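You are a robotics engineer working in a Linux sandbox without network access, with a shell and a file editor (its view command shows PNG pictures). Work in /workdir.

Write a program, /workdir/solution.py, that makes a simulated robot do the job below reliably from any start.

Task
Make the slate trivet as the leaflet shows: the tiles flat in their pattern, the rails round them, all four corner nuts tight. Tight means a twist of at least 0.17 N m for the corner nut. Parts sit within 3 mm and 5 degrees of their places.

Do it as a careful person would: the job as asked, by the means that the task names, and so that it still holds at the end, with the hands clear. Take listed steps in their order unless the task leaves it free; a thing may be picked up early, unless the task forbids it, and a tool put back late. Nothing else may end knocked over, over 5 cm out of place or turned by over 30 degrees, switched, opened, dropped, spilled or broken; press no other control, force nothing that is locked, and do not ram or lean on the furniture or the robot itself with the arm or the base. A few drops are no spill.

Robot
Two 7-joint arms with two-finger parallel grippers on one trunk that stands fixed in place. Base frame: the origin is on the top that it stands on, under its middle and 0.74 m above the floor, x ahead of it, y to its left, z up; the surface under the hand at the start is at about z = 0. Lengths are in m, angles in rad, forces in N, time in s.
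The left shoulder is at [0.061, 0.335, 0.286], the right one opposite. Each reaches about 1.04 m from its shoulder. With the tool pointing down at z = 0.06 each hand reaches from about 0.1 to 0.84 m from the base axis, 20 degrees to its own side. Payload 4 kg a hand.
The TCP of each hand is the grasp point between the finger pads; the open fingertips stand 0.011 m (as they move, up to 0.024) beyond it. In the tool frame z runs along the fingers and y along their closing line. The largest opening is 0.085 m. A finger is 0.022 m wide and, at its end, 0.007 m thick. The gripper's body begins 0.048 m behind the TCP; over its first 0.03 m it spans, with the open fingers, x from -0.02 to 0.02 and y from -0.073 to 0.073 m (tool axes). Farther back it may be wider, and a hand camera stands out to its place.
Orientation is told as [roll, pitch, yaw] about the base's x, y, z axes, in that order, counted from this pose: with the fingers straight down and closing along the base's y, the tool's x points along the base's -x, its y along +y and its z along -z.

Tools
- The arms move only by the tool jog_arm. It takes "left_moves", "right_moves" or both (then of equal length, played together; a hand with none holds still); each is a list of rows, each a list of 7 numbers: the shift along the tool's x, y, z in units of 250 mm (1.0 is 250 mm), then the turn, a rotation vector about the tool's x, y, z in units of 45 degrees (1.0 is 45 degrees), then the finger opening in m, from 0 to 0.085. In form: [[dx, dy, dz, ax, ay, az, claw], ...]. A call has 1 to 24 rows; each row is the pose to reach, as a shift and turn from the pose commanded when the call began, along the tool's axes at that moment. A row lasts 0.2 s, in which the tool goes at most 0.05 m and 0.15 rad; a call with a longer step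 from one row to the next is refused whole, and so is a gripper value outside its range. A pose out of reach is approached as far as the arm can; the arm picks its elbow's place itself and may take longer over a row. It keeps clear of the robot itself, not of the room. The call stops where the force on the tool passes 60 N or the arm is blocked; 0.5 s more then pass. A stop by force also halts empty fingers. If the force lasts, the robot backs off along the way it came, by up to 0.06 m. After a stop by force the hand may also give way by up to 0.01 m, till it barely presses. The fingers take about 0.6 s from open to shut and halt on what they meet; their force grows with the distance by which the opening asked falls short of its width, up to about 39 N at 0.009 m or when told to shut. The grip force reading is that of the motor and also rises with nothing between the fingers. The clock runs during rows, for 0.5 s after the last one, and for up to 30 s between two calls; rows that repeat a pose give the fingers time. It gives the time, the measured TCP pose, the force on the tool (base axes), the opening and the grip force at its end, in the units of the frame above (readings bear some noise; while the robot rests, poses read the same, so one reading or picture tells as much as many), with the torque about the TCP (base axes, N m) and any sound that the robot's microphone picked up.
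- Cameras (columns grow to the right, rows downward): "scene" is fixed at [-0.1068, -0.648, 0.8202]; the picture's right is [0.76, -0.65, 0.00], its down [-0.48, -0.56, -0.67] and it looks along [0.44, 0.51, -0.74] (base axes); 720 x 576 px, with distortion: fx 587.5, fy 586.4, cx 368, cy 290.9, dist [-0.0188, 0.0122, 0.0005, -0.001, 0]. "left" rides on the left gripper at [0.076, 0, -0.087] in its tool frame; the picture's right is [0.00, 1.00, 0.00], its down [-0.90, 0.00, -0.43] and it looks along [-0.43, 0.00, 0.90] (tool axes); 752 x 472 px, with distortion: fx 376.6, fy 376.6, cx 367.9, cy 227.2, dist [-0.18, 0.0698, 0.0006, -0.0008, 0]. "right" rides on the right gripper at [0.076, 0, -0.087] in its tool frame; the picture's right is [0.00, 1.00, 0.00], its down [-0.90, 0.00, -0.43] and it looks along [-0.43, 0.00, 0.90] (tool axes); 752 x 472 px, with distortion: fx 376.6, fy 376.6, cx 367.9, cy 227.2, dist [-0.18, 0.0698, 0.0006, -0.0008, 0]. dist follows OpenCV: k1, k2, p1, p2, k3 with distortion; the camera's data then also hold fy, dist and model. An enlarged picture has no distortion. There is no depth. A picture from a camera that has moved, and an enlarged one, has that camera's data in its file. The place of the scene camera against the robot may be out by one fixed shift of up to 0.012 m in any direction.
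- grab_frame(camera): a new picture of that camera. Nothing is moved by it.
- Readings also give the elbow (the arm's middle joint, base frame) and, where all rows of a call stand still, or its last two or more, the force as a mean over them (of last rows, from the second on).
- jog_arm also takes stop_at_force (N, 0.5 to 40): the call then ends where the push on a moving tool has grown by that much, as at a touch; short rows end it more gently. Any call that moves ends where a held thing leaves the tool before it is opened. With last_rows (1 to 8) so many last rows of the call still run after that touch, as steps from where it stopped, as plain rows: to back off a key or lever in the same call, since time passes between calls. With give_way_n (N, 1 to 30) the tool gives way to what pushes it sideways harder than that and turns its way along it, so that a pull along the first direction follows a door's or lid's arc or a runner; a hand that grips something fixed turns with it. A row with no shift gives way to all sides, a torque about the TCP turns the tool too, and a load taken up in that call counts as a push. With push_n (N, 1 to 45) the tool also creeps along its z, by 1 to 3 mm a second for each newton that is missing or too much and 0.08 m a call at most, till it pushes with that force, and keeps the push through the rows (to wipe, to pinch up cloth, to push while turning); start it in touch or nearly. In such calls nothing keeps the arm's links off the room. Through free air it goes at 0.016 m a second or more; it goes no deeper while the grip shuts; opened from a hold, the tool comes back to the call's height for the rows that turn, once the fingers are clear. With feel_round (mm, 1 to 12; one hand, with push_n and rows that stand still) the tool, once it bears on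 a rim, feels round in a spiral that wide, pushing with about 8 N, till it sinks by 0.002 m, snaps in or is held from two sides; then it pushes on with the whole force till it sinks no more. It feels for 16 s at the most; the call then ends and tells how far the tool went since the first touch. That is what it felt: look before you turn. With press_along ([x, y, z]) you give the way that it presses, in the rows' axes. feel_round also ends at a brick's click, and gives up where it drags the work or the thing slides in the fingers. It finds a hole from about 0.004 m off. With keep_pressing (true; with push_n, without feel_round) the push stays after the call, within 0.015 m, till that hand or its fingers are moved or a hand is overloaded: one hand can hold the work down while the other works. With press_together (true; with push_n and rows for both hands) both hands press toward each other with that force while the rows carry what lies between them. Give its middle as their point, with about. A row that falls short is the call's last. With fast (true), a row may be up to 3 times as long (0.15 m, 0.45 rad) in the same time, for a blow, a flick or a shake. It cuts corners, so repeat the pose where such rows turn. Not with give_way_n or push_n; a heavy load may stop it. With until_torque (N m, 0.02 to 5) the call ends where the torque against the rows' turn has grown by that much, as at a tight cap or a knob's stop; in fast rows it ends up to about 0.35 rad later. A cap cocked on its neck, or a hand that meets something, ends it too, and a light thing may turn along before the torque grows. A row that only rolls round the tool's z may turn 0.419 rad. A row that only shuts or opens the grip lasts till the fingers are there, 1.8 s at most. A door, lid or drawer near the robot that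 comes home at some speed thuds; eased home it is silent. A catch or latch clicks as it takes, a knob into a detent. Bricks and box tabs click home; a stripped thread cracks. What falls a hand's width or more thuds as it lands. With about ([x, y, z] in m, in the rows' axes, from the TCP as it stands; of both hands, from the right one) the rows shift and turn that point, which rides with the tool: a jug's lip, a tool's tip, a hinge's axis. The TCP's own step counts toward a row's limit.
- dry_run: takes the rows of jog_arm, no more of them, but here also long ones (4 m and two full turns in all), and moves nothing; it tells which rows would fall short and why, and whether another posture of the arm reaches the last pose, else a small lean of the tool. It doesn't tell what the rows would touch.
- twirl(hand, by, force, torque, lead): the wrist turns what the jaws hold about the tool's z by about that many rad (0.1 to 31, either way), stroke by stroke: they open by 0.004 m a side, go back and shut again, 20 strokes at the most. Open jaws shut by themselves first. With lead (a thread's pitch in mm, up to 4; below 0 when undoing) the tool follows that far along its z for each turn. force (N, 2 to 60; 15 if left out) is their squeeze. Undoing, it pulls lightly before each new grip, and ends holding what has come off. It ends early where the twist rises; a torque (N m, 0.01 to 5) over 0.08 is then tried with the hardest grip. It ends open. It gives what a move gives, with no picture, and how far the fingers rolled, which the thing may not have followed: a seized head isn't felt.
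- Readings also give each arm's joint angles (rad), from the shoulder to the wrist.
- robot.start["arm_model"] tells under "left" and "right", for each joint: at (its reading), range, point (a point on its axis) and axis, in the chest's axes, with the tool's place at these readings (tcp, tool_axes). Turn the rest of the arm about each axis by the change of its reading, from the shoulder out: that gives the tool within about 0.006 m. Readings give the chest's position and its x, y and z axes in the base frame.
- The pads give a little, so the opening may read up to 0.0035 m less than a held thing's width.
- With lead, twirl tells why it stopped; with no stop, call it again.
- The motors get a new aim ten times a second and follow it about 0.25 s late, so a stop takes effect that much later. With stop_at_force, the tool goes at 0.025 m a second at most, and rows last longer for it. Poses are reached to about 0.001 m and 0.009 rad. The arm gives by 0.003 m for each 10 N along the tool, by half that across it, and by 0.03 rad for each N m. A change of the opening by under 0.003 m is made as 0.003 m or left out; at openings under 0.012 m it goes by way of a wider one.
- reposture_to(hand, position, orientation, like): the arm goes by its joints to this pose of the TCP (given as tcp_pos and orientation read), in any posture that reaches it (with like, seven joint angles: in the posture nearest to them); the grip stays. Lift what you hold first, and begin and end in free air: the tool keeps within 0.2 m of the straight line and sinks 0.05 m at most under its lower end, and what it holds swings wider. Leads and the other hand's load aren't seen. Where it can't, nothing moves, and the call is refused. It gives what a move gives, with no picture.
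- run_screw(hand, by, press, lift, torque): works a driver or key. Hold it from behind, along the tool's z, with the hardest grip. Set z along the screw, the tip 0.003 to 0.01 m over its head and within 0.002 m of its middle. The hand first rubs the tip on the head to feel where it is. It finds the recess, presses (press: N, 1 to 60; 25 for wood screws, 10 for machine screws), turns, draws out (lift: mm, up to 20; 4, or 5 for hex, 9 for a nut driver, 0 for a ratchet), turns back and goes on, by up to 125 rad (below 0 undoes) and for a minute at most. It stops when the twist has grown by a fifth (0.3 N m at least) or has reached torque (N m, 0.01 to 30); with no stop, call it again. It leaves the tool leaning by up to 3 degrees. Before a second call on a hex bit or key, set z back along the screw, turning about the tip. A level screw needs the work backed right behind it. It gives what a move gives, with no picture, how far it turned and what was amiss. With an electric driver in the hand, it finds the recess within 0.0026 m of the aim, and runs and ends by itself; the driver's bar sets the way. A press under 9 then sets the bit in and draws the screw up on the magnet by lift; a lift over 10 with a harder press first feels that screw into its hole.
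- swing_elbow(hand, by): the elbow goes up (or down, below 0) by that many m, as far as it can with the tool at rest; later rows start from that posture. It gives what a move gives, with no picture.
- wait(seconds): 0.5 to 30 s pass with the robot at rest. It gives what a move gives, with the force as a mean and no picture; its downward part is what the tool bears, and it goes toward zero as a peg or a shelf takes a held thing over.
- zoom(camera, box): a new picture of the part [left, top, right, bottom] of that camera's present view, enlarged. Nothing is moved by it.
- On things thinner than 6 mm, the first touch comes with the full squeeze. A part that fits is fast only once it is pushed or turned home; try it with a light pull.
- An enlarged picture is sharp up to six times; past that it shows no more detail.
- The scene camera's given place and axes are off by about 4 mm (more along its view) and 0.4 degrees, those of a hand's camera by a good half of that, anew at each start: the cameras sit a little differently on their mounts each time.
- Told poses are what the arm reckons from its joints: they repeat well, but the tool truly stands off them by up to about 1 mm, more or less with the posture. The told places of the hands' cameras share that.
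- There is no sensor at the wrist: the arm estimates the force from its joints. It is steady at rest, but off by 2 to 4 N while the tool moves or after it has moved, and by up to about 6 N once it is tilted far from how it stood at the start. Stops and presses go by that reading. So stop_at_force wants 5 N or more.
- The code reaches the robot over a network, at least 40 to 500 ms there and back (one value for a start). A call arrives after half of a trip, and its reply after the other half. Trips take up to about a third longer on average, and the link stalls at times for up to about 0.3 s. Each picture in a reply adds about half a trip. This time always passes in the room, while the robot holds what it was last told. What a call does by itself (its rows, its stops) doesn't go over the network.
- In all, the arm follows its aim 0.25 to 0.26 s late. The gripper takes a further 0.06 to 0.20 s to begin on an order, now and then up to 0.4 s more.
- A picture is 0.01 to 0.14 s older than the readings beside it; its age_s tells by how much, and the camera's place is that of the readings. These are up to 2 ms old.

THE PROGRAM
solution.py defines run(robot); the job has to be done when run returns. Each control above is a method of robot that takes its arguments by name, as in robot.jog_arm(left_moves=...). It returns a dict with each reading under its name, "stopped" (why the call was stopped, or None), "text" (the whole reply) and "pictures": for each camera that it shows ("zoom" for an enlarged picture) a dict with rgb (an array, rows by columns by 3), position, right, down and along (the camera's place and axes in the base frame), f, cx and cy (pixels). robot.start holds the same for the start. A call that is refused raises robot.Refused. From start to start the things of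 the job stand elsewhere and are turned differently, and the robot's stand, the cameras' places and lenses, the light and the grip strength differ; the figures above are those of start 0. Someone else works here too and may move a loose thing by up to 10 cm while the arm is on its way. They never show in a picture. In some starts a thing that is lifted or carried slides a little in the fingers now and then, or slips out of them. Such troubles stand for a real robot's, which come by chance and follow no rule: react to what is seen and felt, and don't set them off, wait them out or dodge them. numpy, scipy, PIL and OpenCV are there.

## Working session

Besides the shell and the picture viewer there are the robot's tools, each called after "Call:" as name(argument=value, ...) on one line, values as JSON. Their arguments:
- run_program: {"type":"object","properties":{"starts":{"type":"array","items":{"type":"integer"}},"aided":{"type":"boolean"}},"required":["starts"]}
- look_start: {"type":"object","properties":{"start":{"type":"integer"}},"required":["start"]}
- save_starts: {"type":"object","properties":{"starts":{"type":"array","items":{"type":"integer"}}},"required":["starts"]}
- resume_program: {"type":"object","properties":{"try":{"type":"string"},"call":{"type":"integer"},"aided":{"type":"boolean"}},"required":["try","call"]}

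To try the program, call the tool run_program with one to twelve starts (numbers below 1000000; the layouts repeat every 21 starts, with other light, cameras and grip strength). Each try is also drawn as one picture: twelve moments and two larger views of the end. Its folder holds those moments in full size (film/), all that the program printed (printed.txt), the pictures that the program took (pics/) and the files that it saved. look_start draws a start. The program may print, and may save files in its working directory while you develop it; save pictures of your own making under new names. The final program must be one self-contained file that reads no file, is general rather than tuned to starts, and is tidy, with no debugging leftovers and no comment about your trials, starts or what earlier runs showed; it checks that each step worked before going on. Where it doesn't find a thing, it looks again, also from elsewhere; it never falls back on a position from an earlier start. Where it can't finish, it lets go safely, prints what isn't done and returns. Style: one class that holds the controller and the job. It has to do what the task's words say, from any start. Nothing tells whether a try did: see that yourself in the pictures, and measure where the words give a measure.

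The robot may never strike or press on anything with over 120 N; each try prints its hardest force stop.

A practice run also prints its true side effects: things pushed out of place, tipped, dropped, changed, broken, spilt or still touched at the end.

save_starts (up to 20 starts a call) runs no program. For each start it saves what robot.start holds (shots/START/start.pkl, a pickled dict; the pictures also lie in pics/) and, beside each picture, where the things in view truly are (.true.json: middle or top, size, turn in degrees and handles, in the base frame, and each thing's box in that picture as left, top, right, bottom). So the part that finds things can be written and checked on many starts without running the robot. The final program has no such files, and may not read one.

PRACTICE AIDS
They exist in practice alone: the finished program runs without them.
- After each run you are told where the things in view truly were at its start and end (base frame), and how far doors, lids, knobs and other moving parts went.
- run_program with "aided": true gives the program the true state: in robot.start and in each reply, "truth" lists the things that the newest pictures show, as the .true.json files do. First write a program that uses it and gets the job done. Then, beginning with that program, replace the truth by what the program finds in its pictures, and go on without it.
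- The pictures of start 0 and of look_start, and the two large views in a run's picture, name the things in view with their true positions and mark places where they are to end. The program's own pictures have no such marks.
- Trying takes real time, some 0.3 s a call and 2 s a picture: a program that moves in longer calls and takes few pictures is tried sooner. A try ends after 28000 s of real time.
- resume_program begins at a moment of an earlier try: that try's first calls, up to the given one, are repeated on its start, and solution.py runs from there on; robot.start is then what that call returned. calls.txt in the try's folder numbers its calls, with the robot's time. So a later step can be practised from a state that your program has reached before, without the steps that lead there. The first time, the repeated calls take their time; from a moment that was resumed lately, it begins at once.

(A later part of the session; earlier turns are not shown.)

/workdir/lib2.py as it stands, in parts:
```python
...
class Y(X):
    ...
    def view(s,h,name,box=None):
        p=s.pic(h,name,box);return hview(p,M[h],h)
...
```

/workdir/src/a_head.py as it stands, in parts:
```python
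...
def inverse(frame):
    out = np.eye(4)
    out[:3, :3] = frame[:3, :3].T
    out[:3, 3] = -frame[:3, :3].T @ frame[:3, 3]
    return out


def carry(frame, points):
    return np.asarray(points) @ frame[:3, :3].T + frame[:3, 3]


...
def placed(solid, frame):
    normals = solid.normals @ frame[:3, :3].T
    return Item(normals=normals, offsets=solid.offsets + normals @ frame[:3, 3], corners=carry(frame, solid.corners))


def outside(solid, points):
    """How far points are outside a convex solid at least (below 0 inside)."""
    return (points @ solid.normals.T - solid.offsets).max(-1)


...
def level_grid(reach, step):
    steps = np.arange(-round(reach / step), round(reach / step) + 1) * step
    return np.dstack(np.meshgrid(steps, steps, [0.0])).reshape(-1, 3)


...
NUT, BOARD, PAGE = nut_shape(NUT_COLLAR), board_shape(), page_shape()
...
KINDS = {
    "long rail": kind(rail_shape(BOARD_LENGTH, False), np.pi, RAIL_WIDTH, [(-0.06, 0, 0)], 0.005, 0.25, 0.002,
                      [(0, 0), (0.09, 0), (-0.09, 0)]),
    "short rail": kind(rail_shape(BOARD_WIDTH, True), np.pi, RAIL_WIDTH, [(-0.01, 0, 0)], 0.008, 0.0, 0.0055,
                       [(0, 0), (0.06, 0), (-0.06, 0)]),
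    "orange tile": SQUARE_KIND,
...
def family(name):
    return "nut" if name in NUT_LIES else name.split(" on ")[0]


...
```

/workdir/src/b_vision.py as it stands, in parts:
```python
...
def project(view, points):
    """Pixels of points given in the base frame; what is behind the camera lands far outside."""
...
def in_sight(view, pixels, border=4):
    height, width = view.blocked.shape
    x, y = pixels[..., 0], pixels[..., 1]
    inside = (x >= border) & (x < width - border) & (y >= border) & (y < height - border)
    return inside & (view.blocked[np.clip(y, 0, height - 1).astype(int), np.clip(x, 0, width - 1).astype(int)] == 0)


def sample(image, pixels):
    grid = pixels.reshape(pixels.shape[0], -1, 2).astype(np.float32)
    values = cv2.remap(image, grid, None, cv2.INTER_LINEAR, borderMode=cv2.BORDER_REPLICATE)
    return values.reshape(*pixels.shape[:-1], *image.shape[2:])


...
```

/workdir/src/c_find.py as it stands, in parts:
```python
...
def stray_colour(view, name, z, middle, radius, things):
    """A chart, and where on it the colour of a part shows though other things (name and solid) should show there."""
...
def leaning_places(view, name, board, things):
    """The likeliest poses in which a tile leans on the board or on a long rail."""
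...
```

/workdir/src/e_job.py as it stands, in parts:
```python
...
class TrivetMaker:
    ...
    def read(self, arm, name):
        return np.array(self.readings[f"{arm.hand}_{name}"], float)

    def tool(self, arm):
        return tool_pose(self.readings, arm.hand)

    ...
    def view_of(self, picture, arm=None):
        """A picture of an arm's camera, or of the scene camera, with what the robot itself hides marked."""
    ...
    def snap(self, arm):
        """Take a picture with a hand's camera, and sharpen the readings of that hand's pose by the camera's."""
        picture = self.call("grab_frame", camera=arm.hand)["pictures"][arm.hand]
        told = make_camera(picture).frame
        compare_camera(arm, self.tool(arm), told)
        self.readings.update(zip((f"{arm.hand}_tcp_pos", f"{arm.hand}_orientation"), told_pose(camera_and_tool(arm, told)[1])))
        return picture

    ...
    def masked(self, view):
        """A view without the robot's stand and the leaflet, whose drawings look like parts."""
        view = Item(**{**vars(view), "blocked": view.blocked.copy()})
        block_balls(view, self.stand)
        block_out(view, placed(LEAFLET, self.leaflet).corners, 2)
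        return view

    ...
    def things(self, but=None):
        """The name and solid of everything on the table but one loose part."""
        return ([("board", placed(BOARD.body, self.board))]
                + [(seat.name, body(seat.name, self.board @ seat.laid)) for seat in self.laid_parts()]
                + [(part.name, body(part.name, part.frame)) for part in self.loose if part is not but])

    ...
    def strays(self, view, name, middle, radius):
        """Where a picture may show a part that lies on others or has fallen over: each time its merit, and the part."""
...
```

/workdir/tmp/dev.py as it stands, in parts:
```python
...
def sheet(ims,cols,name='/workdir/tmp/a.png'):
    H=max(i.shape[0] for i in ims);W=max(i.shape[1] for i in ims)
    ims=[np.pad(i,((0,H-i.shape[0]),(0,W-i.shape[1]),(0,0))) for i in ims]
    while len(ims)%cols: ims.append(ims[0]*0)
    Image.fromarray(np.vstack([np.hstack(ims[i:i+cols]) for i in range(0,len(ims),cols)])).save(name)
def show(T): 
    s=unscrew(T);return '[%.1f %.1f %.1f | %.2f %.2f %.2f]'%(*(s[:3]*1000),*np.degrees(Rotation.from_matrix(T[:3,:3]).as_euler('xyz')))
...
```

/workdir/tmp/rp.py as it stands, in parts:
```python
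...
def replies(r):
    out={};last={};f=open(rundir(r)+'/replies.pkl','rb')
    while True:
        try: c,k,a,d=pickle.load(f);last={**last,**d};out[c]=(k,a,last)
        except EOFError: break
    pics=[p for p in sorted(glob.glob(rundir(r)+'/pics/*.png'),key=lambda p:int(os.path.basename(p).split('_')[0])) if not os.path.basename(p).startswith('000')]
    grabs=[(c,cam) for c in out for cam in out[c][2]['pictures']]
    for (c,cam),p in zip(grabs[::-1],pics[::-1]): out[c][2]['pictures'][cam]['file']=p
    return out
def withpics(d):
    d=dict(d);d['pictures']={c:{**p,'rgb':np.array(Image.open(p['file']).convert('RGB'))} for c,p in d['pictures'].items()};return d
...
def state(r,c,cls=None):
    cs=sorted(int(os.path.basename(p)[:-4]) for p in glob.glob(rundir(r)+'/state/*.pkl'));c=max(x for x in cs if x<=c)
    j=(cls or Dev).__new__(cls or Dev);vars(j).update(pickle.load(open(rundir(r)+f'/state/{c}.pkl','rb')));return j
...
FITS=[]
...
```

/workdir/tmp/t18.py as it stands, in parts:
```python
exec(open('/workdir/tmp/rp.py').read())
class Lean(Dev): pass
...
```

Call:
run_program(starts=[124,120,122])

```text
start 124: the program ran to its end; ended at 791 s after 370 calls; force stops 0; side effects: none; picture: runs/043_start124/film.png
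truly, at the start (base frame, m): trivet board middle [0.421, 0.105, 0.025], turned -90.0 degrees; long rail middle [0.224, 0.126, 0.008], turned -86.0 degrees; short rail middle [0.425, 0.286, 0.008], turned -1.0 degrees; long rail middle [0.292, 0.112, 0.008], turned -91.0 degrees; short rail middle [0.515, -0.393, 0.008], turned -25.0 degrees; orange square tile middle [0.446, 0.47, 0.006], turned -13.0 degrees; orange square tile middle [0.27, -0.157, 0.006], turned -3.0 degrees; green square tile middle [0.353, -0.109, 0.006], turned -68.0 degrees; green square tile middle [0.279, 0.349, 0.006], turned -2.0 degrees; beige corner tile middle [0.361, 0.381, 0.006], turned 79.0 degrees; beige corner tile middle [0.416, -0.259, 0.006], turned 28.0 degrees; beige corner tile middle [0.48, -0.159, 0.006], turned 168.0 degrees; beige corner tile middle [0.475, 0.575, 0.006], turned 18.0 degrees; black end tile middle [0.186, -0.148, 0.006], turned 101.0 degrees; grey end tile middle [0.16, 0.311, 0.006], turned -98.0 degrees; grey end tile middle [0.589, 0.463, 0.006], turned 30.0 degrees
truly, at the end (base frame, m): trivet board middle [0.421, 0.105, 0.025], turned -90.0 degrees; long rail middle [0.339, 0.106, 0.028], turned -90.0 degrees; short rail middle [0.425, 0.286, 0.008], turned -1.0 degrees; long rail middle [0.505, 0.104, 0.028], turned -90.0 degrees; short rail middle [0.515, -0.393, 0.008], turned -25.0 degrees; orange square tile middle [0.538, -0.173, 0.006], turned 177.0 degrees; orange square tile middle [0.27, -0.157, 0.006], turned -3.0 degrees; green square tile middle [0.224, -0.029, 0.006], turned 81.0 degrees; green square tile middle [0.279, 0.349, 0.006], turned -2.0 degrees; beige corner tile middle [0.361, 0.381, 0.006], turned 79.0 degrees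; beige corner tile middle [0.416, -0.259, 0.006], turned 28.0 degrees; beige corner tile middle [0.454, -0.111, 0.006], turned -75.0 degrees; beige corner tile middle [0.475, 0.575, 0.006], turned 18.0 degrees; black end tile middle [0.247, 0.079, 0.006], turned 177.0 degrees; grey end tile middle [0.16, 0.311, 0.006], turned -98.0 degrees; grey end tile middle [0.391, -0.194, 0.006], turned -102.0 degrees
il [ 0.019  0.198 -0.02 ] lean 0
  149.9 s  [49] the long rail isn't where it was
  161.3 s  [54] pick long rail [-0.062  0.226 -0.02 ] lean 0
  196.5 s  [75] long rail laid, 0.9 mm and 0.1 degrees off
  196.5 s  [75] pick long rail [ 0.006  0.128 -0.021] lean 0
  227.6 s  [94] long rail laid, 0.8 mm and 0.2 degrees off
  227.6 s  [94] pick grey tile [ 0.362 -0.166 -0.018] lean 0
  254.7 s  [107] PLACED grey tile [ 0.046 -0.071  0.017] lean 40
  271.8 s  [113] pick grey tile [ 0.044 -0.072  0.016] lean 0
  281.3 s  [118] RECOVERED grey tile
  282.9 s  [120] no site
  303.0 s  [130] PLACED grey tile [-0.135  0.048  0.003] lean 39
  313.7 s  [134] pick grey tile [-0.153  0.044 -0.003] lean 26
  325.9 s  [139] RECOVERED grey tile
  344.3 s  [150] pick beige tile [-0.258 -0.071 -0.022] lean 0
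  366.3 s  [163] PLACED beige tile [-0.008 -0.071  0.016] lean 32
  393.3 s  [173] pick beige tile [-0.008 -0.068  0.012] lean 32
  403.3 s  [178] RECOVERED beige tile
  420.0 s  [187] PLACED beige tile [0.098 0.071 0.016] lean 32
  433.0 s  [192] pick beige tile [0.097 0.066 0.012] lean 26
  442.7 s  [197] RECOVERED beige tile
  462.1 s  [207] pick orange tile [ 0.368 -0.02  -0.022] lean 0
  493.0 s  [221] PLACED orange tile [-0.05  -0.068  0.015] lean 33
  501.1 s  [225] pick orange tile [-0.048 -0.064  0.01 ] lean 27
  511.4 s  [230] RECOVERED orange tile
  525.6 s  [238] PLACED orange tile [0.008 0.073 0.02 ] lean 55
  535.2 s  [242] pick orange tile [0.007 0.063 0.012] lean 31
  544.8 s  [247] RECOVERED orange tile
  563.1 s  [257] pick black tile [-0.254  0.234 -0.019] lean 0
  592.7 s  [271] PLACED black tile [-0.07   0.067  0.014] lean 32
  608.2 s  [276] pick black tile [-0.071  0.064  0.012] lean 32
  615.6 s  [280] drag black tile [-0.071  0.063  0.011] lean 32 by [0.    0.024 0.   ]
  625.3 s  [286] pick black tile [-0.047  0.06   0.01 ] lean 29
  634.9 s  [291] RECOVERED black tile
  648.7 s  [299] PLACED black tile [-0.036  0.11   0.005] lean 40
  664.1 s  [305] pick black tile [-0.037  0.114  0.004] lean 37
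  674.9 s  [310] RECOVERED black tile
  696.0 s  [321] pick green tile [-0.215  0.068 -0.019] lean 0
  722.6 s  [334] PLACED green tile [ 0.016 -0.065  0.013] lean 32
  731.3 s  [338] pick green tile [ 0.016 -0.063  0.012] lean 30
  740.7 s  [343] RECOVERED green tile
  754.2 s  [351] PLACED green tile [ 0.006  0.115 -0.005] lean 40
  763.3 s  [355] pick green tile [ 0.007  0.117 -0.009] lean 26
  774.5 s  [360] RECOVERED green tile
  791.0 s  [370] END

start 120: the program ran to its end; ended at 700 s after 341 calls; force stops 0; side effects: none; picture: runs/043_start120/film.png
truly, at the start (base frame, m): trivet board middle [0.444, -0.088, 0.025], turned 180.0 degrees; long rail middle [0.492, 0.145, 0.008], turned -175.0 degrees; short rail middle [0.638, -0.054, 0.008], turned -90.0 degrees; long rail middle [0.463, 0.066, 0.008], turned 172.0 degrees; short rail middle [0.268, -0.053, 0.008], turned -86.0 degrees; orange square tile middle [0.741, 0.032, 0.006], turned -148.0 degrees; orange square tile middle [0.252, 0.094, 0.006], turned 89.0 degrees; green square tile middle [0.147, -0.324, 0.006], turned -87.0 degrees; green square tile middle [0.779, 0.165, 0.006], turned -27.0 degrees; beige corner tile middle [0.748, -0.259, 0.006], turned -15.0 degrees; beige corner tile middle [0.102, 0.007, 0.006], turned -84.0 degrees; beige corner tile middle [0.167, -0.106, 0.006], turned 128.0 degrees; beige corner tile middle [0.943, 0.005, 0.006], turned 8.0 degrees; black end tile middle [0.388, 0.25, 0.006], turned 75.0 degrees; grey end tile middle [0.85, -0.106, 0.006], turned 24.0 degrees; grey end tile middle [0.717, -0.118, 0.006], turned -138.0 degrees
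truly, at the end (base frame, m): trivet board middle [0.445, -0.088, 0.025], turned 180.0 degrees; long rail middle [0.444, -0.172, 0.028], turned 180.0 degrees; short rail middle [0.638, -0.054, 0.008], turned -90.0 degrees; long rail middle [0.446, -0.004, 0.028], turned 179.0 degrees; short rail middle [0.268, -0.053, 0.008], turned -86.0 degrees; orange square tile middle [0.401, -0.034, 0.035], turned -91.0 degrees; green square tile middle [0.147, -0.324, 0.006], turned -87.0 degrees; green square tile middle [0.359, 0.258, 0.006], turned -79.0 degrees; beige corner tile middle [0.748, -0.259, 0.006], turned -15.0 degrees; beige corner tile middle [0.102, 0.007, 0.006], turned -84.0 degrees; beige corner tile middle [0.344, -0.033, 0.036], turned 89.0 degrees; black end tile middle [0.451, 0.244, 0.006], turned 17.0 degrees; grey end tile middle [0.85, -0.106, 0.006], turned 24.0 degrees; grey end tile middle [0.474, 0.094, 0.006], turned 5.0 degrees; black end tile middle [0.039, -0.14, 0.006], turned -73.0 degrees; corner nut middle [0.147, 0.074, 0.007], turned 113.0 degrees
an 32
  190.4 s  [94] pick grey tile [-0.028  0.073  0.016] lean 0
  197.8 s  [99] RECOVERED grey tile
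  217.6 s  [109] PLACED grey tile [-0.036  0.106  0.005] lean 47
  227.2 s  [113] pick grey tile [-0.036  0.107  0.006] lean 45
  236.6 s  [118] RECOVERED grey tile
  253.9 s  [129] pick beige tile [-0.264 -0.022 -0.019] lean 0
  274.4 s  [142] PLACED beige tile [-0.07   0.07   0.016] lean 32
  298.0 s  [150] SEARCH
  324.6 s  [156] SEARCH
  356.5 s  [162] SEARCH
  384.5 s  [168] too many steps
  384.5 s  [168] FAILED too much has gone wrong with this step
  393.4 s  [169] pick orange tile [-0.194  0.182 -0.018] lean 0
  416.7 s  [183] PLACED orange tile [-0.028  0.074  0.021] lean 47
  425.8 s  [187] pick orange tile [-0.021  0.06   0.009] lean 26
  434.4 s  [191] the fingers met something on the way down to the orange tile
  436.7 s  [193] pick orange tile [-0.021  0.061  0.01 ] lean 26
  441.9 s  [197] the fingers met something on the way down to the orange tile
  444.2 s  [199] pick orange tile [-0.021  0.061  0.01 ] lean 27
  449.6 s  [203] the fingers met something on the way down to the orange tile
  451.9 s  [205] pick orange tile [-0.021  0.061  0.01 ] lean 27
  457.1 s  [209] the fingers met something on the way down to the orange tile
  463.6 s  [213] drag orange tile [-0.021  0.06   0.01 ] lean 26 by [-0.016 -0.008  0.   ]
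  472.8 s  [219] pick orange tile [-0.021  0.06   0.01 ] lean 23
  482.7 s  [225] the fingers did not close on the orange tile as they should
  494.0 s  [231] pick orange tile [-0.045  0.057  0.007] lean 23
  501.2 s  [235] the fingers met something on the way down to the orange tile
  501.2 s  [235] FAILED too much has gone wrong with this step
  504.8 s  [238] pick black tile [-0.059  0.338 -0.018] lean 0
  527.0 s  [251] PLACED black tile [0.086 0.067 0.014] lean 32
  536.9 s  [255] pick black tile [0.087 0.064 0.012] lean 32
  545.4 s  [260] RECOVERED black tile
  558.6 s  [268] PLACED black tile [0.054 0.104 0.007] lean 47
  568.0 s  [272] pick black tile [0.056 0.109 0.004] lean 44
  577.9 s  [277] RECOVERED black tile
  593.7 s  [287] pick green tile [ 0.33   0.256 -0.022] lean 0
  624.7 s  [302] PLACED green tile [0.086 0.075 0.02 ] lean 40
  634.7 s  [306] pick green tile [0.086 0.074 0.016] lean 0
  643.2 s  [311] RECOVERED green tile
  656.2 s  [319] PLACED green tile [0.018 0.102 0.005] lean 62
  671.7 s  [325] pick green tile [0.015 0.104 0.003] lean 66
  681.2 s  [330] RECOVERED green tile
  699.8 s  [341] END

start 122: the program ran to its end; ended at 678 s after 363 calls; force stops 0; side effects: none; picture: runs/043_start122/film.png
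truly, at the start (base frame, m): trivet board middle [0.427, 0.008, 0.025], turned -93.0 degrees; long rail middle [0.16, 0.025, 0.008], turned 81.0 degrees; short rail middle [0.42, 0.198, 0.008], turned -2.0 degrees; long rail middle [0.277, 0.054, 0.008], turned -91.0 degrees; short rail middle [0.434, -0.22, 0.008], turned -2.0 degrees; orange square tile middle [0.693, 0.22, 0.006], turned 88.0 degrees; orange square tile middle [0.31, -0.306, 0.006], turned 175.0 degrees; green square tile middle [0.486, -0.395, 0.006], turned 164.0 degrees; green square tile middle [0.493, 0.273, 0.006], turned -80.0 degrees; beige corner tile middle [0.622, 0.465, 0.006], turned 90.0 degrees; beige corner tile middle [0.282, -0.443, 0.006], turned 129.0 degrees; beige corner tile middle [0.44, -0.3, 0.006], turned 131.0 degrees; beige corner tile middle [0.48, 0.372, 0.006], turned -121.0 degrees; black end tile middle [0.249, -0.198, 0.006], turned -125.0 degrees; grey end tile middle [0.274, 0.256, 0.006], turned -83.0 degrees; grey end tile middle [0.586, 0.228, 0.006], turned 55.0 degrees
truly, at the end (base frame, m): trivet board middle [0.427, 0.008, 0.025], turned -93.0 degrees; long rail middle [0.511, 0.005, 0.028], turned 87.0 degrees; short rail middle [0.42, 0.198, 0.008], turned -2.0 degrees; long rail middle [0.343, 0.012, 0.028], turned -93.0 degrees; short rail middle [0.434, -0.22, 0.008], turned -2.0 degrees; orange square tile middle [0.371, 0.285, 0.006], turned -154.0 degrees; orange square tile middle [0.31, -0.306, 0.006], turned 175.0 degrees; green square tile middle [0.369, -0.083, 0.036], turned 169.0 degrees; green square tile middle [0.493, 0.273, 0.006], turned -80.0 degrees; beige corner tile middle [0.282, -0.443, 0.006], turned 129.0 degrees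; beige corner tile middle [0.44, -0.3, 0.006], turned 131.0 degrees; beige corner tile middle [0.469, -0.056, 0.027], turned 130.0 degrees; black end tile middle [0.249, -0.198, 0.006], turned -125.0 degrees; grey end tile middle [0.274, 0.256, 0.006], turned -83.0 degrees; grey end tile middle [0.198, 0.046, 0.006], turned -28.0 degrees; black end tile middle [0.257, -0.079, 0.006], turned -140.0 degrees
 0
  170.3 s  [83] PLACED grey tile [-0.068 -0.067  0.014] lean 32
  178.8 s  [87] pick grey tile [-0.067 -0.063  0.011] lean 30
  186.1 s  [92] RECOVERED grey tile
  200.0 s  [101] PLACED grey tile [-0.094  0.071  0.017] lean 39
  211.1 s  [107] drag grey tile [-0.092  0.058  0.01 ] lean 29 by [0.008 0.016 0.   ]
  220.8 s  [114] drag grey tile [-0.092  0.057  0.009] lean 29 by [0.    0.024 0.   ]
  231.9 s  [123] drag grey tile [-0.07   0.054  0.009] lean 27 by [0.008 0.016 0.   ]
  241.5 s  [130] drag grey tile [-0.07   0.054  0.009] lean 27 by [0.016 0.008 0.   ]
  252.8 s  [139] drag grey tile [-0.07   0.053  0.008] lean 27 by [0.016 0.008 0.   ]
  264.0 s  [148] drag grey tile [-0.07   0.053  0.008] lean 27 by [0.    0.016 0.   ]
  275.5 s  [157] drag grey tile [-0.066  0.05  -0.   ] lean 0 by [0.024 0.016 0.   ]
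  283.1 s  [163] pick grey tile [-0.049  0.027 -0.   ] lean 0
  291.1 s  [170] RECOVERED grey tile
  303.5 s  [180] pick beige tile [ 0.38  -0.031 -0.02 ] lean 0
  325.2 s  [193] PLACED beige tile [-0.062 -0.065  0.013] lean 32
  349.3 s  [201] SEARCH
  373.6 s  [207] SEARCH
  402.6 s  [213] SEARCH
  430.9 s  [219] too many steps
  430.9 s  [219] FAILED too much has gone wrong with this step
  439.9 s  [220] pick orange tile [ 0.226 -0.255 -0.02 ] lean 0
  470.3 s  [234] PLACED orange tile [-0.034  0.075  0.025] lean 62
  479.1 s  [238] pick orange tile [-0.031  0.065  0.012] lean 31
  486.4 s  [243] RECOVERED orange tile
  497.1 s  [251] PLACED orange tile [0.074 0.074 0.021] lean 47
  507.8 s  [256] pick orange tile [0.077 0.059 0.011] lean 27
  511.6 s  [258] pick orange tile [0.078 0.06  0.009] lean 25
  520.1 s  [263] RECOVERED orange tile
  533.9 s  [273] pick black tile [-0.414 -0.215 -0.019] lean 0
  554.7 s  [286] PLACED black tile [-0.04   0.074  0.018] lean 32
  564.3 s  [290] pick black tile [-0.039  0.068  0.015] lean 27
  571.2 s  [295] RECOVERED black tile
  581.5 s  [303] PLACED black tile [-0.022  0.073  0.019] lean 47
  591.0 s  [307] pick black tile [-0.023  0.068  0.014] lean 33
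  598.6 s  [312] RECOVERED black tile
  611.9 s  [322] pick green tile [-0.401 -0.08  -0.02 ] lean 0
  633.9 s  [335] PLACED green tile [0.032 0.073 0.018] lean 32
  641.1 s  [339] pick green tile [0.032 0.071 0.016] lean 0
  647.2 s  [344] RECOVERED green tile
  658.3 s  [352] PLACED green tile [-0.094  0.075  0.02 ] lean 40
  667.1 s  [356] pick green tile [-0.097  0.062  0.013] lean 25
  675.1 s  [361] RECOVERED green tile
  677.5 s  [363] END
```

```bash
cd /workdir && export OMP_NUM_THREADS=1 OPENBLAS_NUM_THREADS=1; cat > tmp/t19.py <<'EOF'
exec(open('/workdir/tmp/rp.py').read())
class Lean(Dev): pass
ims=[]
for run,c0,c1,name,P in (('43_120',143,168,'beige tile',(0.344,-0.033,0.036)),('43_122',194,219,'beige tile',(0.469,-0.056,0.03))):
  R=replies(run);P=np.array(P)
  for c in [c for c in R if c0<=c<=c1 and R[c][0]=='grab_frame']:
    j=state(run,c);k,a,d=R[c];h=a['camera'];j.readings.update(d);arm=j.arms[h=='right']
    j.loose=[p for p in j.loose if family(p.name)!=name or p.frame[2,3]<0.003 and p.name==name];j.phantoms=[]
    pic=withpics(d)['pictures'][h];view=j.masked(j.view_of(pic,arm));middle=view.frame[:2,3]+0.12*view.frame[:2,2]
    u=project(view,P)
    if not in_sight(view,u,10): continue
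    L=leaning_places(view,name,j.board,j.things())
    found=[pair for lie in KINDS if family(lie)==name for pair in j.strays(view,lie,middle,0.2)];FITS.clear()
    plan,ev=stray_colour(view,name,0.04,P[:2],0.012,[]);t=np.median(plan.tones.reshape(-1,3),0)
    plan,ev=stray_colour(view,name,0.04,P[:2],0.2,j.things());n=len(ev)//2;t=np.median(plan.tones[n-3:n+3,n-3:n+3].reshape(-1,3),0)
    print(run,c,'z%.2f'%j.tool(arm)[2,3],'tones',t.round(2),'ev %.2f'%ev[n-3:n+3,n-3:n+3].mean(),len(L),L and show(L[0]),[('%.2f'%m,p.name,show(p.frame)) for m,p in sorted(found,key=lambda x:-x[0])[:1]])
    dd=np.linalg.norm(view.frame[:3,3]-P);im=pic['rgb'];u=u.astype(int);r=int(26/dd)
    im=np.pad(im,((300,300),(300,300),(0,0)))[u[1]+300-r:u[1]+300+r,u[0]+300-r:u[0]+300+r];im=cv2.resize(im,(260,260),interpolation=cv2.INTER_CUBIC)
    cv2.putText(im,'%s %d'%(run,c),(3,14),0,0.5,(255,0,255));ims.append(im)
R=replies('43_120')
for c in (187,189,195,213,219):
    if R[c][0]=='grab_frame': ims.append(cv2.resize(withpics(R[c][2])['pictures'][R[c][1]['camera']]['rgb'][60:400,200:540],(260,260)))
sheet(ims[-24:],6)
EOF
python tmp/t19.py; python tmp/rp.py 43_120 187 197 | cut -c1-220
```

```text
43_120 144 z0.20 tones [-0.59  0.58  0.23] ev 0.00 8 [410.1 -14.1 38.3 | 38.79 6.96 -9.09] []
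43_120 146 z0.20 tones [-0.8   0.42  0.16] ev 0.00 6 [368.1 -24.9 32.8 | 9.74 13.96 -55.38] []
43_120 148 z0.20 tones [-0.62  0.4   0.15] ev 0.01 8 [368.1 -24.9 32.8 | 9.74 13.96 -55.38] []
43_120 150 z0.20 tones [-0.59  0.34  0.12] ev 0.43 8 [350.1 -15.0 37.8 | 11.53 -45.64 73.60] []
43_120 152 z0.28 tones [-0.71  0.4   0.15] ev 0.02 8 [374.1 -13.9 38.2 | -9.25 -38.38 104.18] []
43_120 154 z0.28 tones [-0.57  0.39  0.15] ev 0.01 8 [368.1 -24.9 32.8 | 9.74 13.96 -55.38] []
43_120 156 z0.28 tones [-0.69  0.41  0.16] ev 0.00 0 [] []
43_120 158 z0.28 tones [-0.65  0.4   0.15] ev 0.02 8 [374.1 -13.9 38.2 | -9.25 -38.38 104.18] []
43_120 160 z0.28 tones [-0.75  0.45  0.17] ev 0.01 0 [] []
43_120 162 z0.28 tones [-0.63  0.52  0.2 ] ev 0.00 3 [402.3 7.0 37.9 | 65.81 31.51 166.50] []
43_120 164 z0.28 tones [-0.51  0.55  0.22] ev 0.00 8 [386.1 -13.2 43.7 | 35.17 -54.49 48.70] []
43_120 166 z0.28 tones [-0.77  0.44  0.17] ev 0.01 0 [] []
43_120 168 z0.28 tones [-0.63  0.41  0.15] ev 0.01 8 [386.1 -15.4 36.2 | 0.15 24.41 -90.28] []
43_122 195 z0.20 tones [-0.14  0.05  0.02] ev 0.00 6 [485.8 -8.5 30.4 | 5.12 -24.19 -15.09] []
43_122 197 z0.20 tones [-0.1   0.01  0.01] ev 0.09 8 [487.4 -26.6 32.9 | 3.47 16.90 -170.97] []
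43_122 199 z0.20 tones [-0.25  0.05  0.02] ev 0.00 0 [] []
43_122 201 z0.20 tones [-0.05  0.   -0.  ] ev 0.00 0 [] []
43_122 203 z0.28 tones [-0.05 -0.   -0.  ] ev 0.00 1 [540.7 51.0 11.9 | 17.93 -17.10 129.54] []
43_122 205 z0.28 tones [-0.08  0.01  0.01] ev 0.00 1 [355.7 -122.3 22.9 | -38.97 7.18 -174.02] []
43_122 207 z0.28 tones [-0.06 -0.   -0.  ] ev 0.01 2 [486.9 -26.5 31.4 | 9.97 -22.70 -27.25] []
43_122 209 z0.28 tones [-0.06 -0.   -0.  ] ev 0.00 5 [326.6 -101.0 35.3 | -76.58 10.96 89.85] []
43_122 211 z0.28 tones [-0.07 -0.   -0.  ] ev 0.00 1 [499.6 -21.1 48.0 | 67.16 -54.06 -73.91] []
43_122 213 z0.28 tones [-0.07  0.   -0.  ] ev 0.00 2 [463.5 -128.8 26.9 | 61.88 -41.47 16.72] []
43_122 215 z0.28 tones [-0.08  0.   -0.  ] ev 0.01 5 [483.7 -32.4 31.8 | 0.01 17.24 177.26] []
43_122 217 z0.28 tones [-0.06 -0.   -0.  ] ev 0.00 0 [] []
43_122 219 z0.28 tones [-0.35  0.14  0.08] ev 0.56 8 [500.0 -15.1 38.2 | 24.67 -32.00 -43.66] []
187 425.8 grab r 0  [399.2 -8.8 105.0 | -0.29 -0.29 136.48] op 0.0141 gf 0 F [-0.5 -1.9 -1.7] Tz -0.05  ['224_right.png']
188 429.7 jog_ r 8  [422.0 -69.9 115.7 | 0.11 -26.13 90.07] op 0.0781 gf 0 F [-0.6  0.1 -2. ] Tz -0.08  
189 429.7 grab r 0  [422.0 -69.9 115.7 | 0.11 -26.13 90.07] op 0.0781 gf 0 F [-0.6  0.1 -2. ] Tz -0.08  ['226_right.png']
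190 432.3 jog_ r 2  [424.3 -46.6 72.7 | 0.00 -26.18 89.61] op 0.0640 gf 0 F [-0.2  0.7 -1.4] Tz 0.05  
191 434.4 jog_ r 5 {'stop_at_force': 8} [423.8 -39.0 57.3 | 0.52 -26.47 89.50] op 0.0643 gf 1 F [-0.4 -1.1 -0.8] Tz 0.02 stopped in row 5 (right hand): the force on the tool changed by as much as was asked; the commanded
192 435.7 wait r 0 {'seconds': 0.5} [423.8 -38.9 57.3 | 0.40 -26.47 89.50] op 0.0643 gf 1 F [-0.5 -1.2 -1.4] Tz 0.01  
193 436.7 jog_ r 1  [423.8 -39.3 82.7 | 0.29 -26.47 89.50] op 0.0640 gf 0 F [-0.3  0.2 -2.4] Tz 0.06  
194 438.0 jog_ r 2  [423.1 -68.6 115.9 | 0.40 -26.47 89.38] op 0.0781 gf 0 F [ 0.4  0.5 -1.2] Tz -0.02  
195 438.0 grab r 0  [423.1 -68.6 115.9 | 0.40 -26.47 89.38] op 0.0781 gf 0 F [ 0.4  0.5 -1.2] Tz -0.02  ['233_right.png']
196 439.8 jog_ r 2  [423.1 -46.6 72.6 | -0.17 -26.41 89.90] op 0.0640 gf 0 F [ 0.7  0.2 -0.4] Tz 0.08  
197 441.9 jog_ r 5 {'stop_at_force': 8} [423.9 -39.9 57.0 | -0.11 -26.53 89.84] op 0.0643 gf 0 F [-1.3 -1.1  0.6] Tz 0.08 stopped in row 5 (right hand): the force on the tool changed by as much as was asked; the commande
```

View /workdir/tmp/a.png

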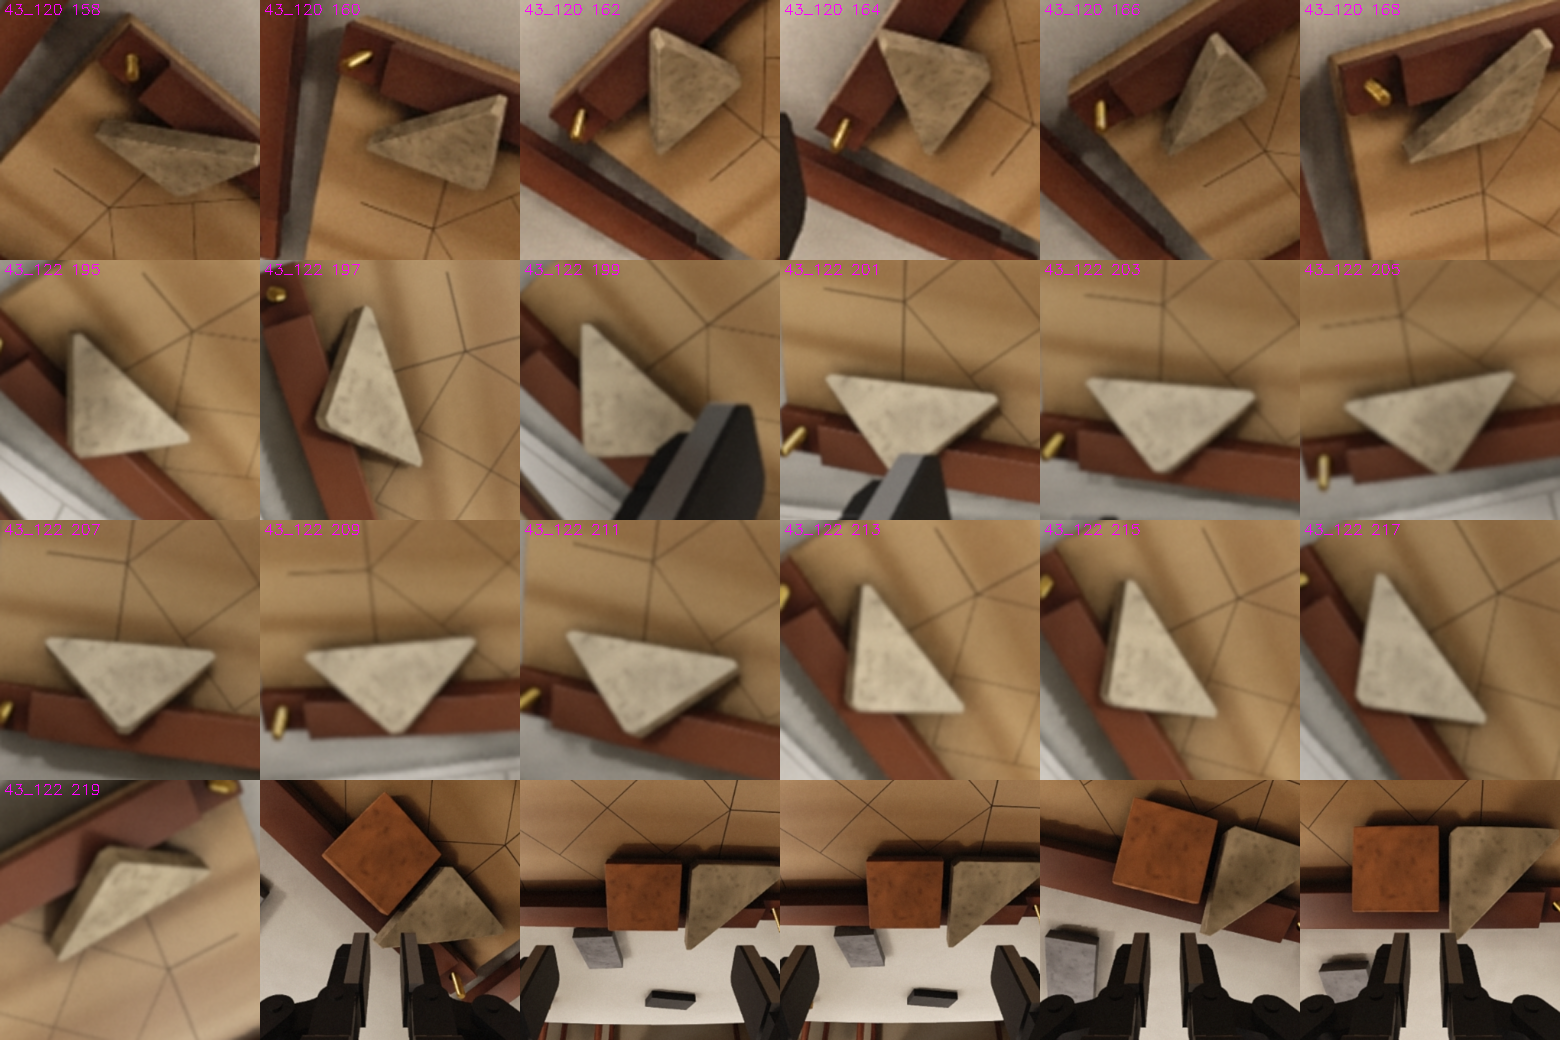

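```bash
cd /workdir && export OMP_NUM_THREADS=1 OPENBLAS_NUM_THREADS=1; cat > tmp/t20.py <<'EOF'
exec(open('/workdir/tmp/rp.py').read())
class Lean(Dev): pass
for run,c0,c1,name,P in (('43_120',143,168,'beige tile',(0.344,-0.033,0.042)),('43_122',194,219,'beige tile',(0.474,-0.056,0.036)),('43_124',164,173,'beige tile',(0.352,0.113,0.04)),('43_124',188,192,'beige tile',(0.485,0.008,0.04))):
  R=replies(run);P=np.array(P)
  for c in [c for c in R if c0<=c<=c1 and R[c][0]=='grab_frame']:
    j=state(run,c);k,a,d=R[c];h=a['camera'];j.readings.update(d);arm=j.arms[h=='right']
    pic=withpics(d)['pictures'][h];view=j.masked(j.view_of(pic,arm))
    u=project(view,P)
    if not in_sight(view,u,10): continue
    g=level_grid(0.006,0.001);t=np.median(sample(view.tones,project(view,P+g)[None])[0],0)-view.tint
    g=level_grid(0.07,0.004)+P*(1,1,0)+(0,0,0.02);loc=carry(inverse(j.board),g);g=g[(np.abs(loc[:,0])<0.13)&(np.abs(loc[:,1])<0.062)]
    px=project(view,g);b=np.median(sample(view.tones,px[None])[0][in_sight(view,px)],0)-view.tint
    g=carry(j.board,level_grid(0.2,0.005)-(0,0,0.02));g=g[(outside(placed(BOARD.body,j.board),g)>0.03)&(np.linalg.norm(g-P,axis=1)<0.15)];px=project(view,g);w=np.median(sample(view.tones,px[None])[0][in_sight(view,px)],0)-view.tint
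    print(run,c,h[0],'z%.2f'%j.tool(arm)[2,3],'tile',t.round(2),'board',b.round(2),'diff',(t-b).round(2),'table',w.round(2))
EOF
python tmp/t20.py
```

```text
43_120 144 r z0.20 tile [-0.64  0.58  0.23] board [-0.61  0.6   0.24] diff [-0.03 -0.02 -0.01] table [-0.08  0.05  0.02]
43_120 146 r z0.20 tile [-0.76  0.41  0.16] board [-0.55  0.59  0.23] diff [-0.21 -0.18 -0.08] table [-0.07  0.06  0.03]
43_120 148 r z0.20 tile [-0.74  0.4   0.15] board [-0.6   0.58  0.23] diff [-0.14 -0.18 -0.08] table [-0.11  0.06  0.03]
43_120 150 r z0.20 tile [-0.72  0.4   0.15] board [-0.53  0.54  0.22] diff [-0.19 -0.13 -0.07] table [-0.04  0.05  0.03]
43_120 152 r z0.28 tile [-0.82  0.41  0.16] board [-0.6   0.59  0.23] diff [-0.21 -0.17 -0.08] table [-0.11  0.06  0.03]
43_120 154 r z0.28 tile [-0.72  0.39  0.15] board [-0.68  0.58  0.23] diff [-0.04 -0.18 -0.08] table [-0.21  0.06  0.03]
43_120 156 r z0.28 tile [-0.8   0.41  0.16] board [-0.69  0.61  0.24] diff [-0.11 -0.2  -0.09] table [-0.18  0.06  0.03]
43_120 158 r z0.28 tile [-0.78  0.41  0.15] board [-0.62  0.58  0.23] diff [-0.16 -0.18 -0.08] table [-0.14  0.06  0.03]
43_120 160 r z0.28 tile [-0.83  0.45  0.17] board [-0.63  0.61  0.24] diff [-0.2  -0.16 -0.07] table [-0.13  0.06  0.03]
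43_120 162 r z0.28 tile [-0.7   0.55  0.21] board [-0.63  0.6   0.24] diff [-0.07 -0.06 -0.03] table [-0.14  0.06  0.03]
43_120 164 r z0.28 tile [-0.61  0.57  0.23] board [-0.62  0.6   0.24] diff [ 0.01 -0.03 -0.01] table [-0.08  0.05  0.02]
43_120 166 r z0.28 tile [-0.85  0.43  0.17] board [-0.66  0.6   0.24] diff [-0.19 -0.16 -0.07] table [-0.16  0.06  0.03]
43_120 168 r z0.28 tile [-0.71  0.4   0.15] board [-0.57  0.58  0.23] diff [-0.14 -0.18 -0.08] table [-0.09  0.06  0.03]
43_122 195 l z0.20 tile [-0.17  0.19  0.07] board [-0.43  0.51  0.2 ] diff [ 0.27 -0.33 -0.13] table [-0.11  0.01  0.01]
43_122 197 l z0.20 tile [-0.11  0.18  0.06] board [-0.36  0.46  0.18] diff [ 0.25 -0.27 -0.12] table [-0.17  0.01  0.  ]
43_122 199 l z0.20 tile [-0.28  0.21  0.07] board [-0.47  0.53  0.2 ] diff [ 0.18 -0.32 -0.13] table [-0.14  0.01  0.  ]
43_122 201 l z0.20 tile [-0.03  0.15  0.05] board [-0.38  0.51  0.2 ] diff [ 0.35 -0.37 -0.15] table [-0.05  0.    0.  ]
43_122 203 l z0.28 tile [-0.03  0.14  0.04] board [-0.39  0.51  0.2 ] diff [ 0.36 -0.37 -0.15] table [-0.06  0.    0.  ]
43_122 205 l z0.28 tile [-0.16  0.19  0.07] board [-0.38  0.52  0.2 ] diff [ 0.22 -0.33 -0.13] table [-0.05  0.01  0.  ]
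43_122 207 l z0.28 tile [-0.01  0.16  0.05] board [-0.32  0.49  0.19] diff [ 0.31 -0.33 -0.14] table [-0.05  0.    0.  ]
43_122 209 l z0.28 tile [-0.01  0.14  0.05] board [-0.38  0.51  0.2 ] diff [ 0.37 -0.37 -0.15] table [-0.04  0.    0.  ]
43_122 211 l z0.28 tile [-0.03  0.14  0.05] board [-0.38  0.51  0.2 ] diff [ 0.35 -0.36 -0.15] table [-0.08  0.    0.  ]
43_122 213 l z0.28 tile [-0.06  0.16  0.05] board [-0.41  0.5   0.19] diff [ 0.35 -0.34 -0.14] table [-0.1  0.   0. ]
43_122 215 l z0.28 tile [-0.08  0.16  0.05] board [-0.41  0.49  0.19] diff [ 0.33 -0.33 -0.14] table [-0.11  0.    0.  ]
43_122 217 l z0.28 tile [-0.05  0.14  0.04] board [-0.42  0.51  0.2 ] diff [ 0.38 -0.37 -0.15] table [-0.11  0.    0.  ]
43_122 219 l z0.28 tile [-0.14  0.2   0.07] board [-0.24  0.33  0.15] diff [ 0.1  -0.13 -0.08] table [-0.09 -0.   -0.  ]
43_124 165 l z0.20 tile [-0.39  0.24  0.2 ] board [-0.28  0.37  0.16] diff [-0.11 -0.14  0.04] table [-0.07 -0.01 -0.  ]
43_124 169 l z0.20 tile [-1.38  0.63  0.37] board [-0.37  0.54  0.21] diff [-1.    0.09  0.16] table [ 0.09 -0.01 -0.  ]
43_124 171 l z0.20 tile [-0.96  0.68  0.33] board [-0.39  0.55  0.21] diff [-0.58  0.13  0.12] table [-0.06  0.    0.  ]
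43_124 189 l z0.20 tile [-0.87  0.57  0.35] board [-0.3   0.46  0.18] diff [-0.57  0.11  0.17] table [-0.1  -0.01 -0.  ]
```

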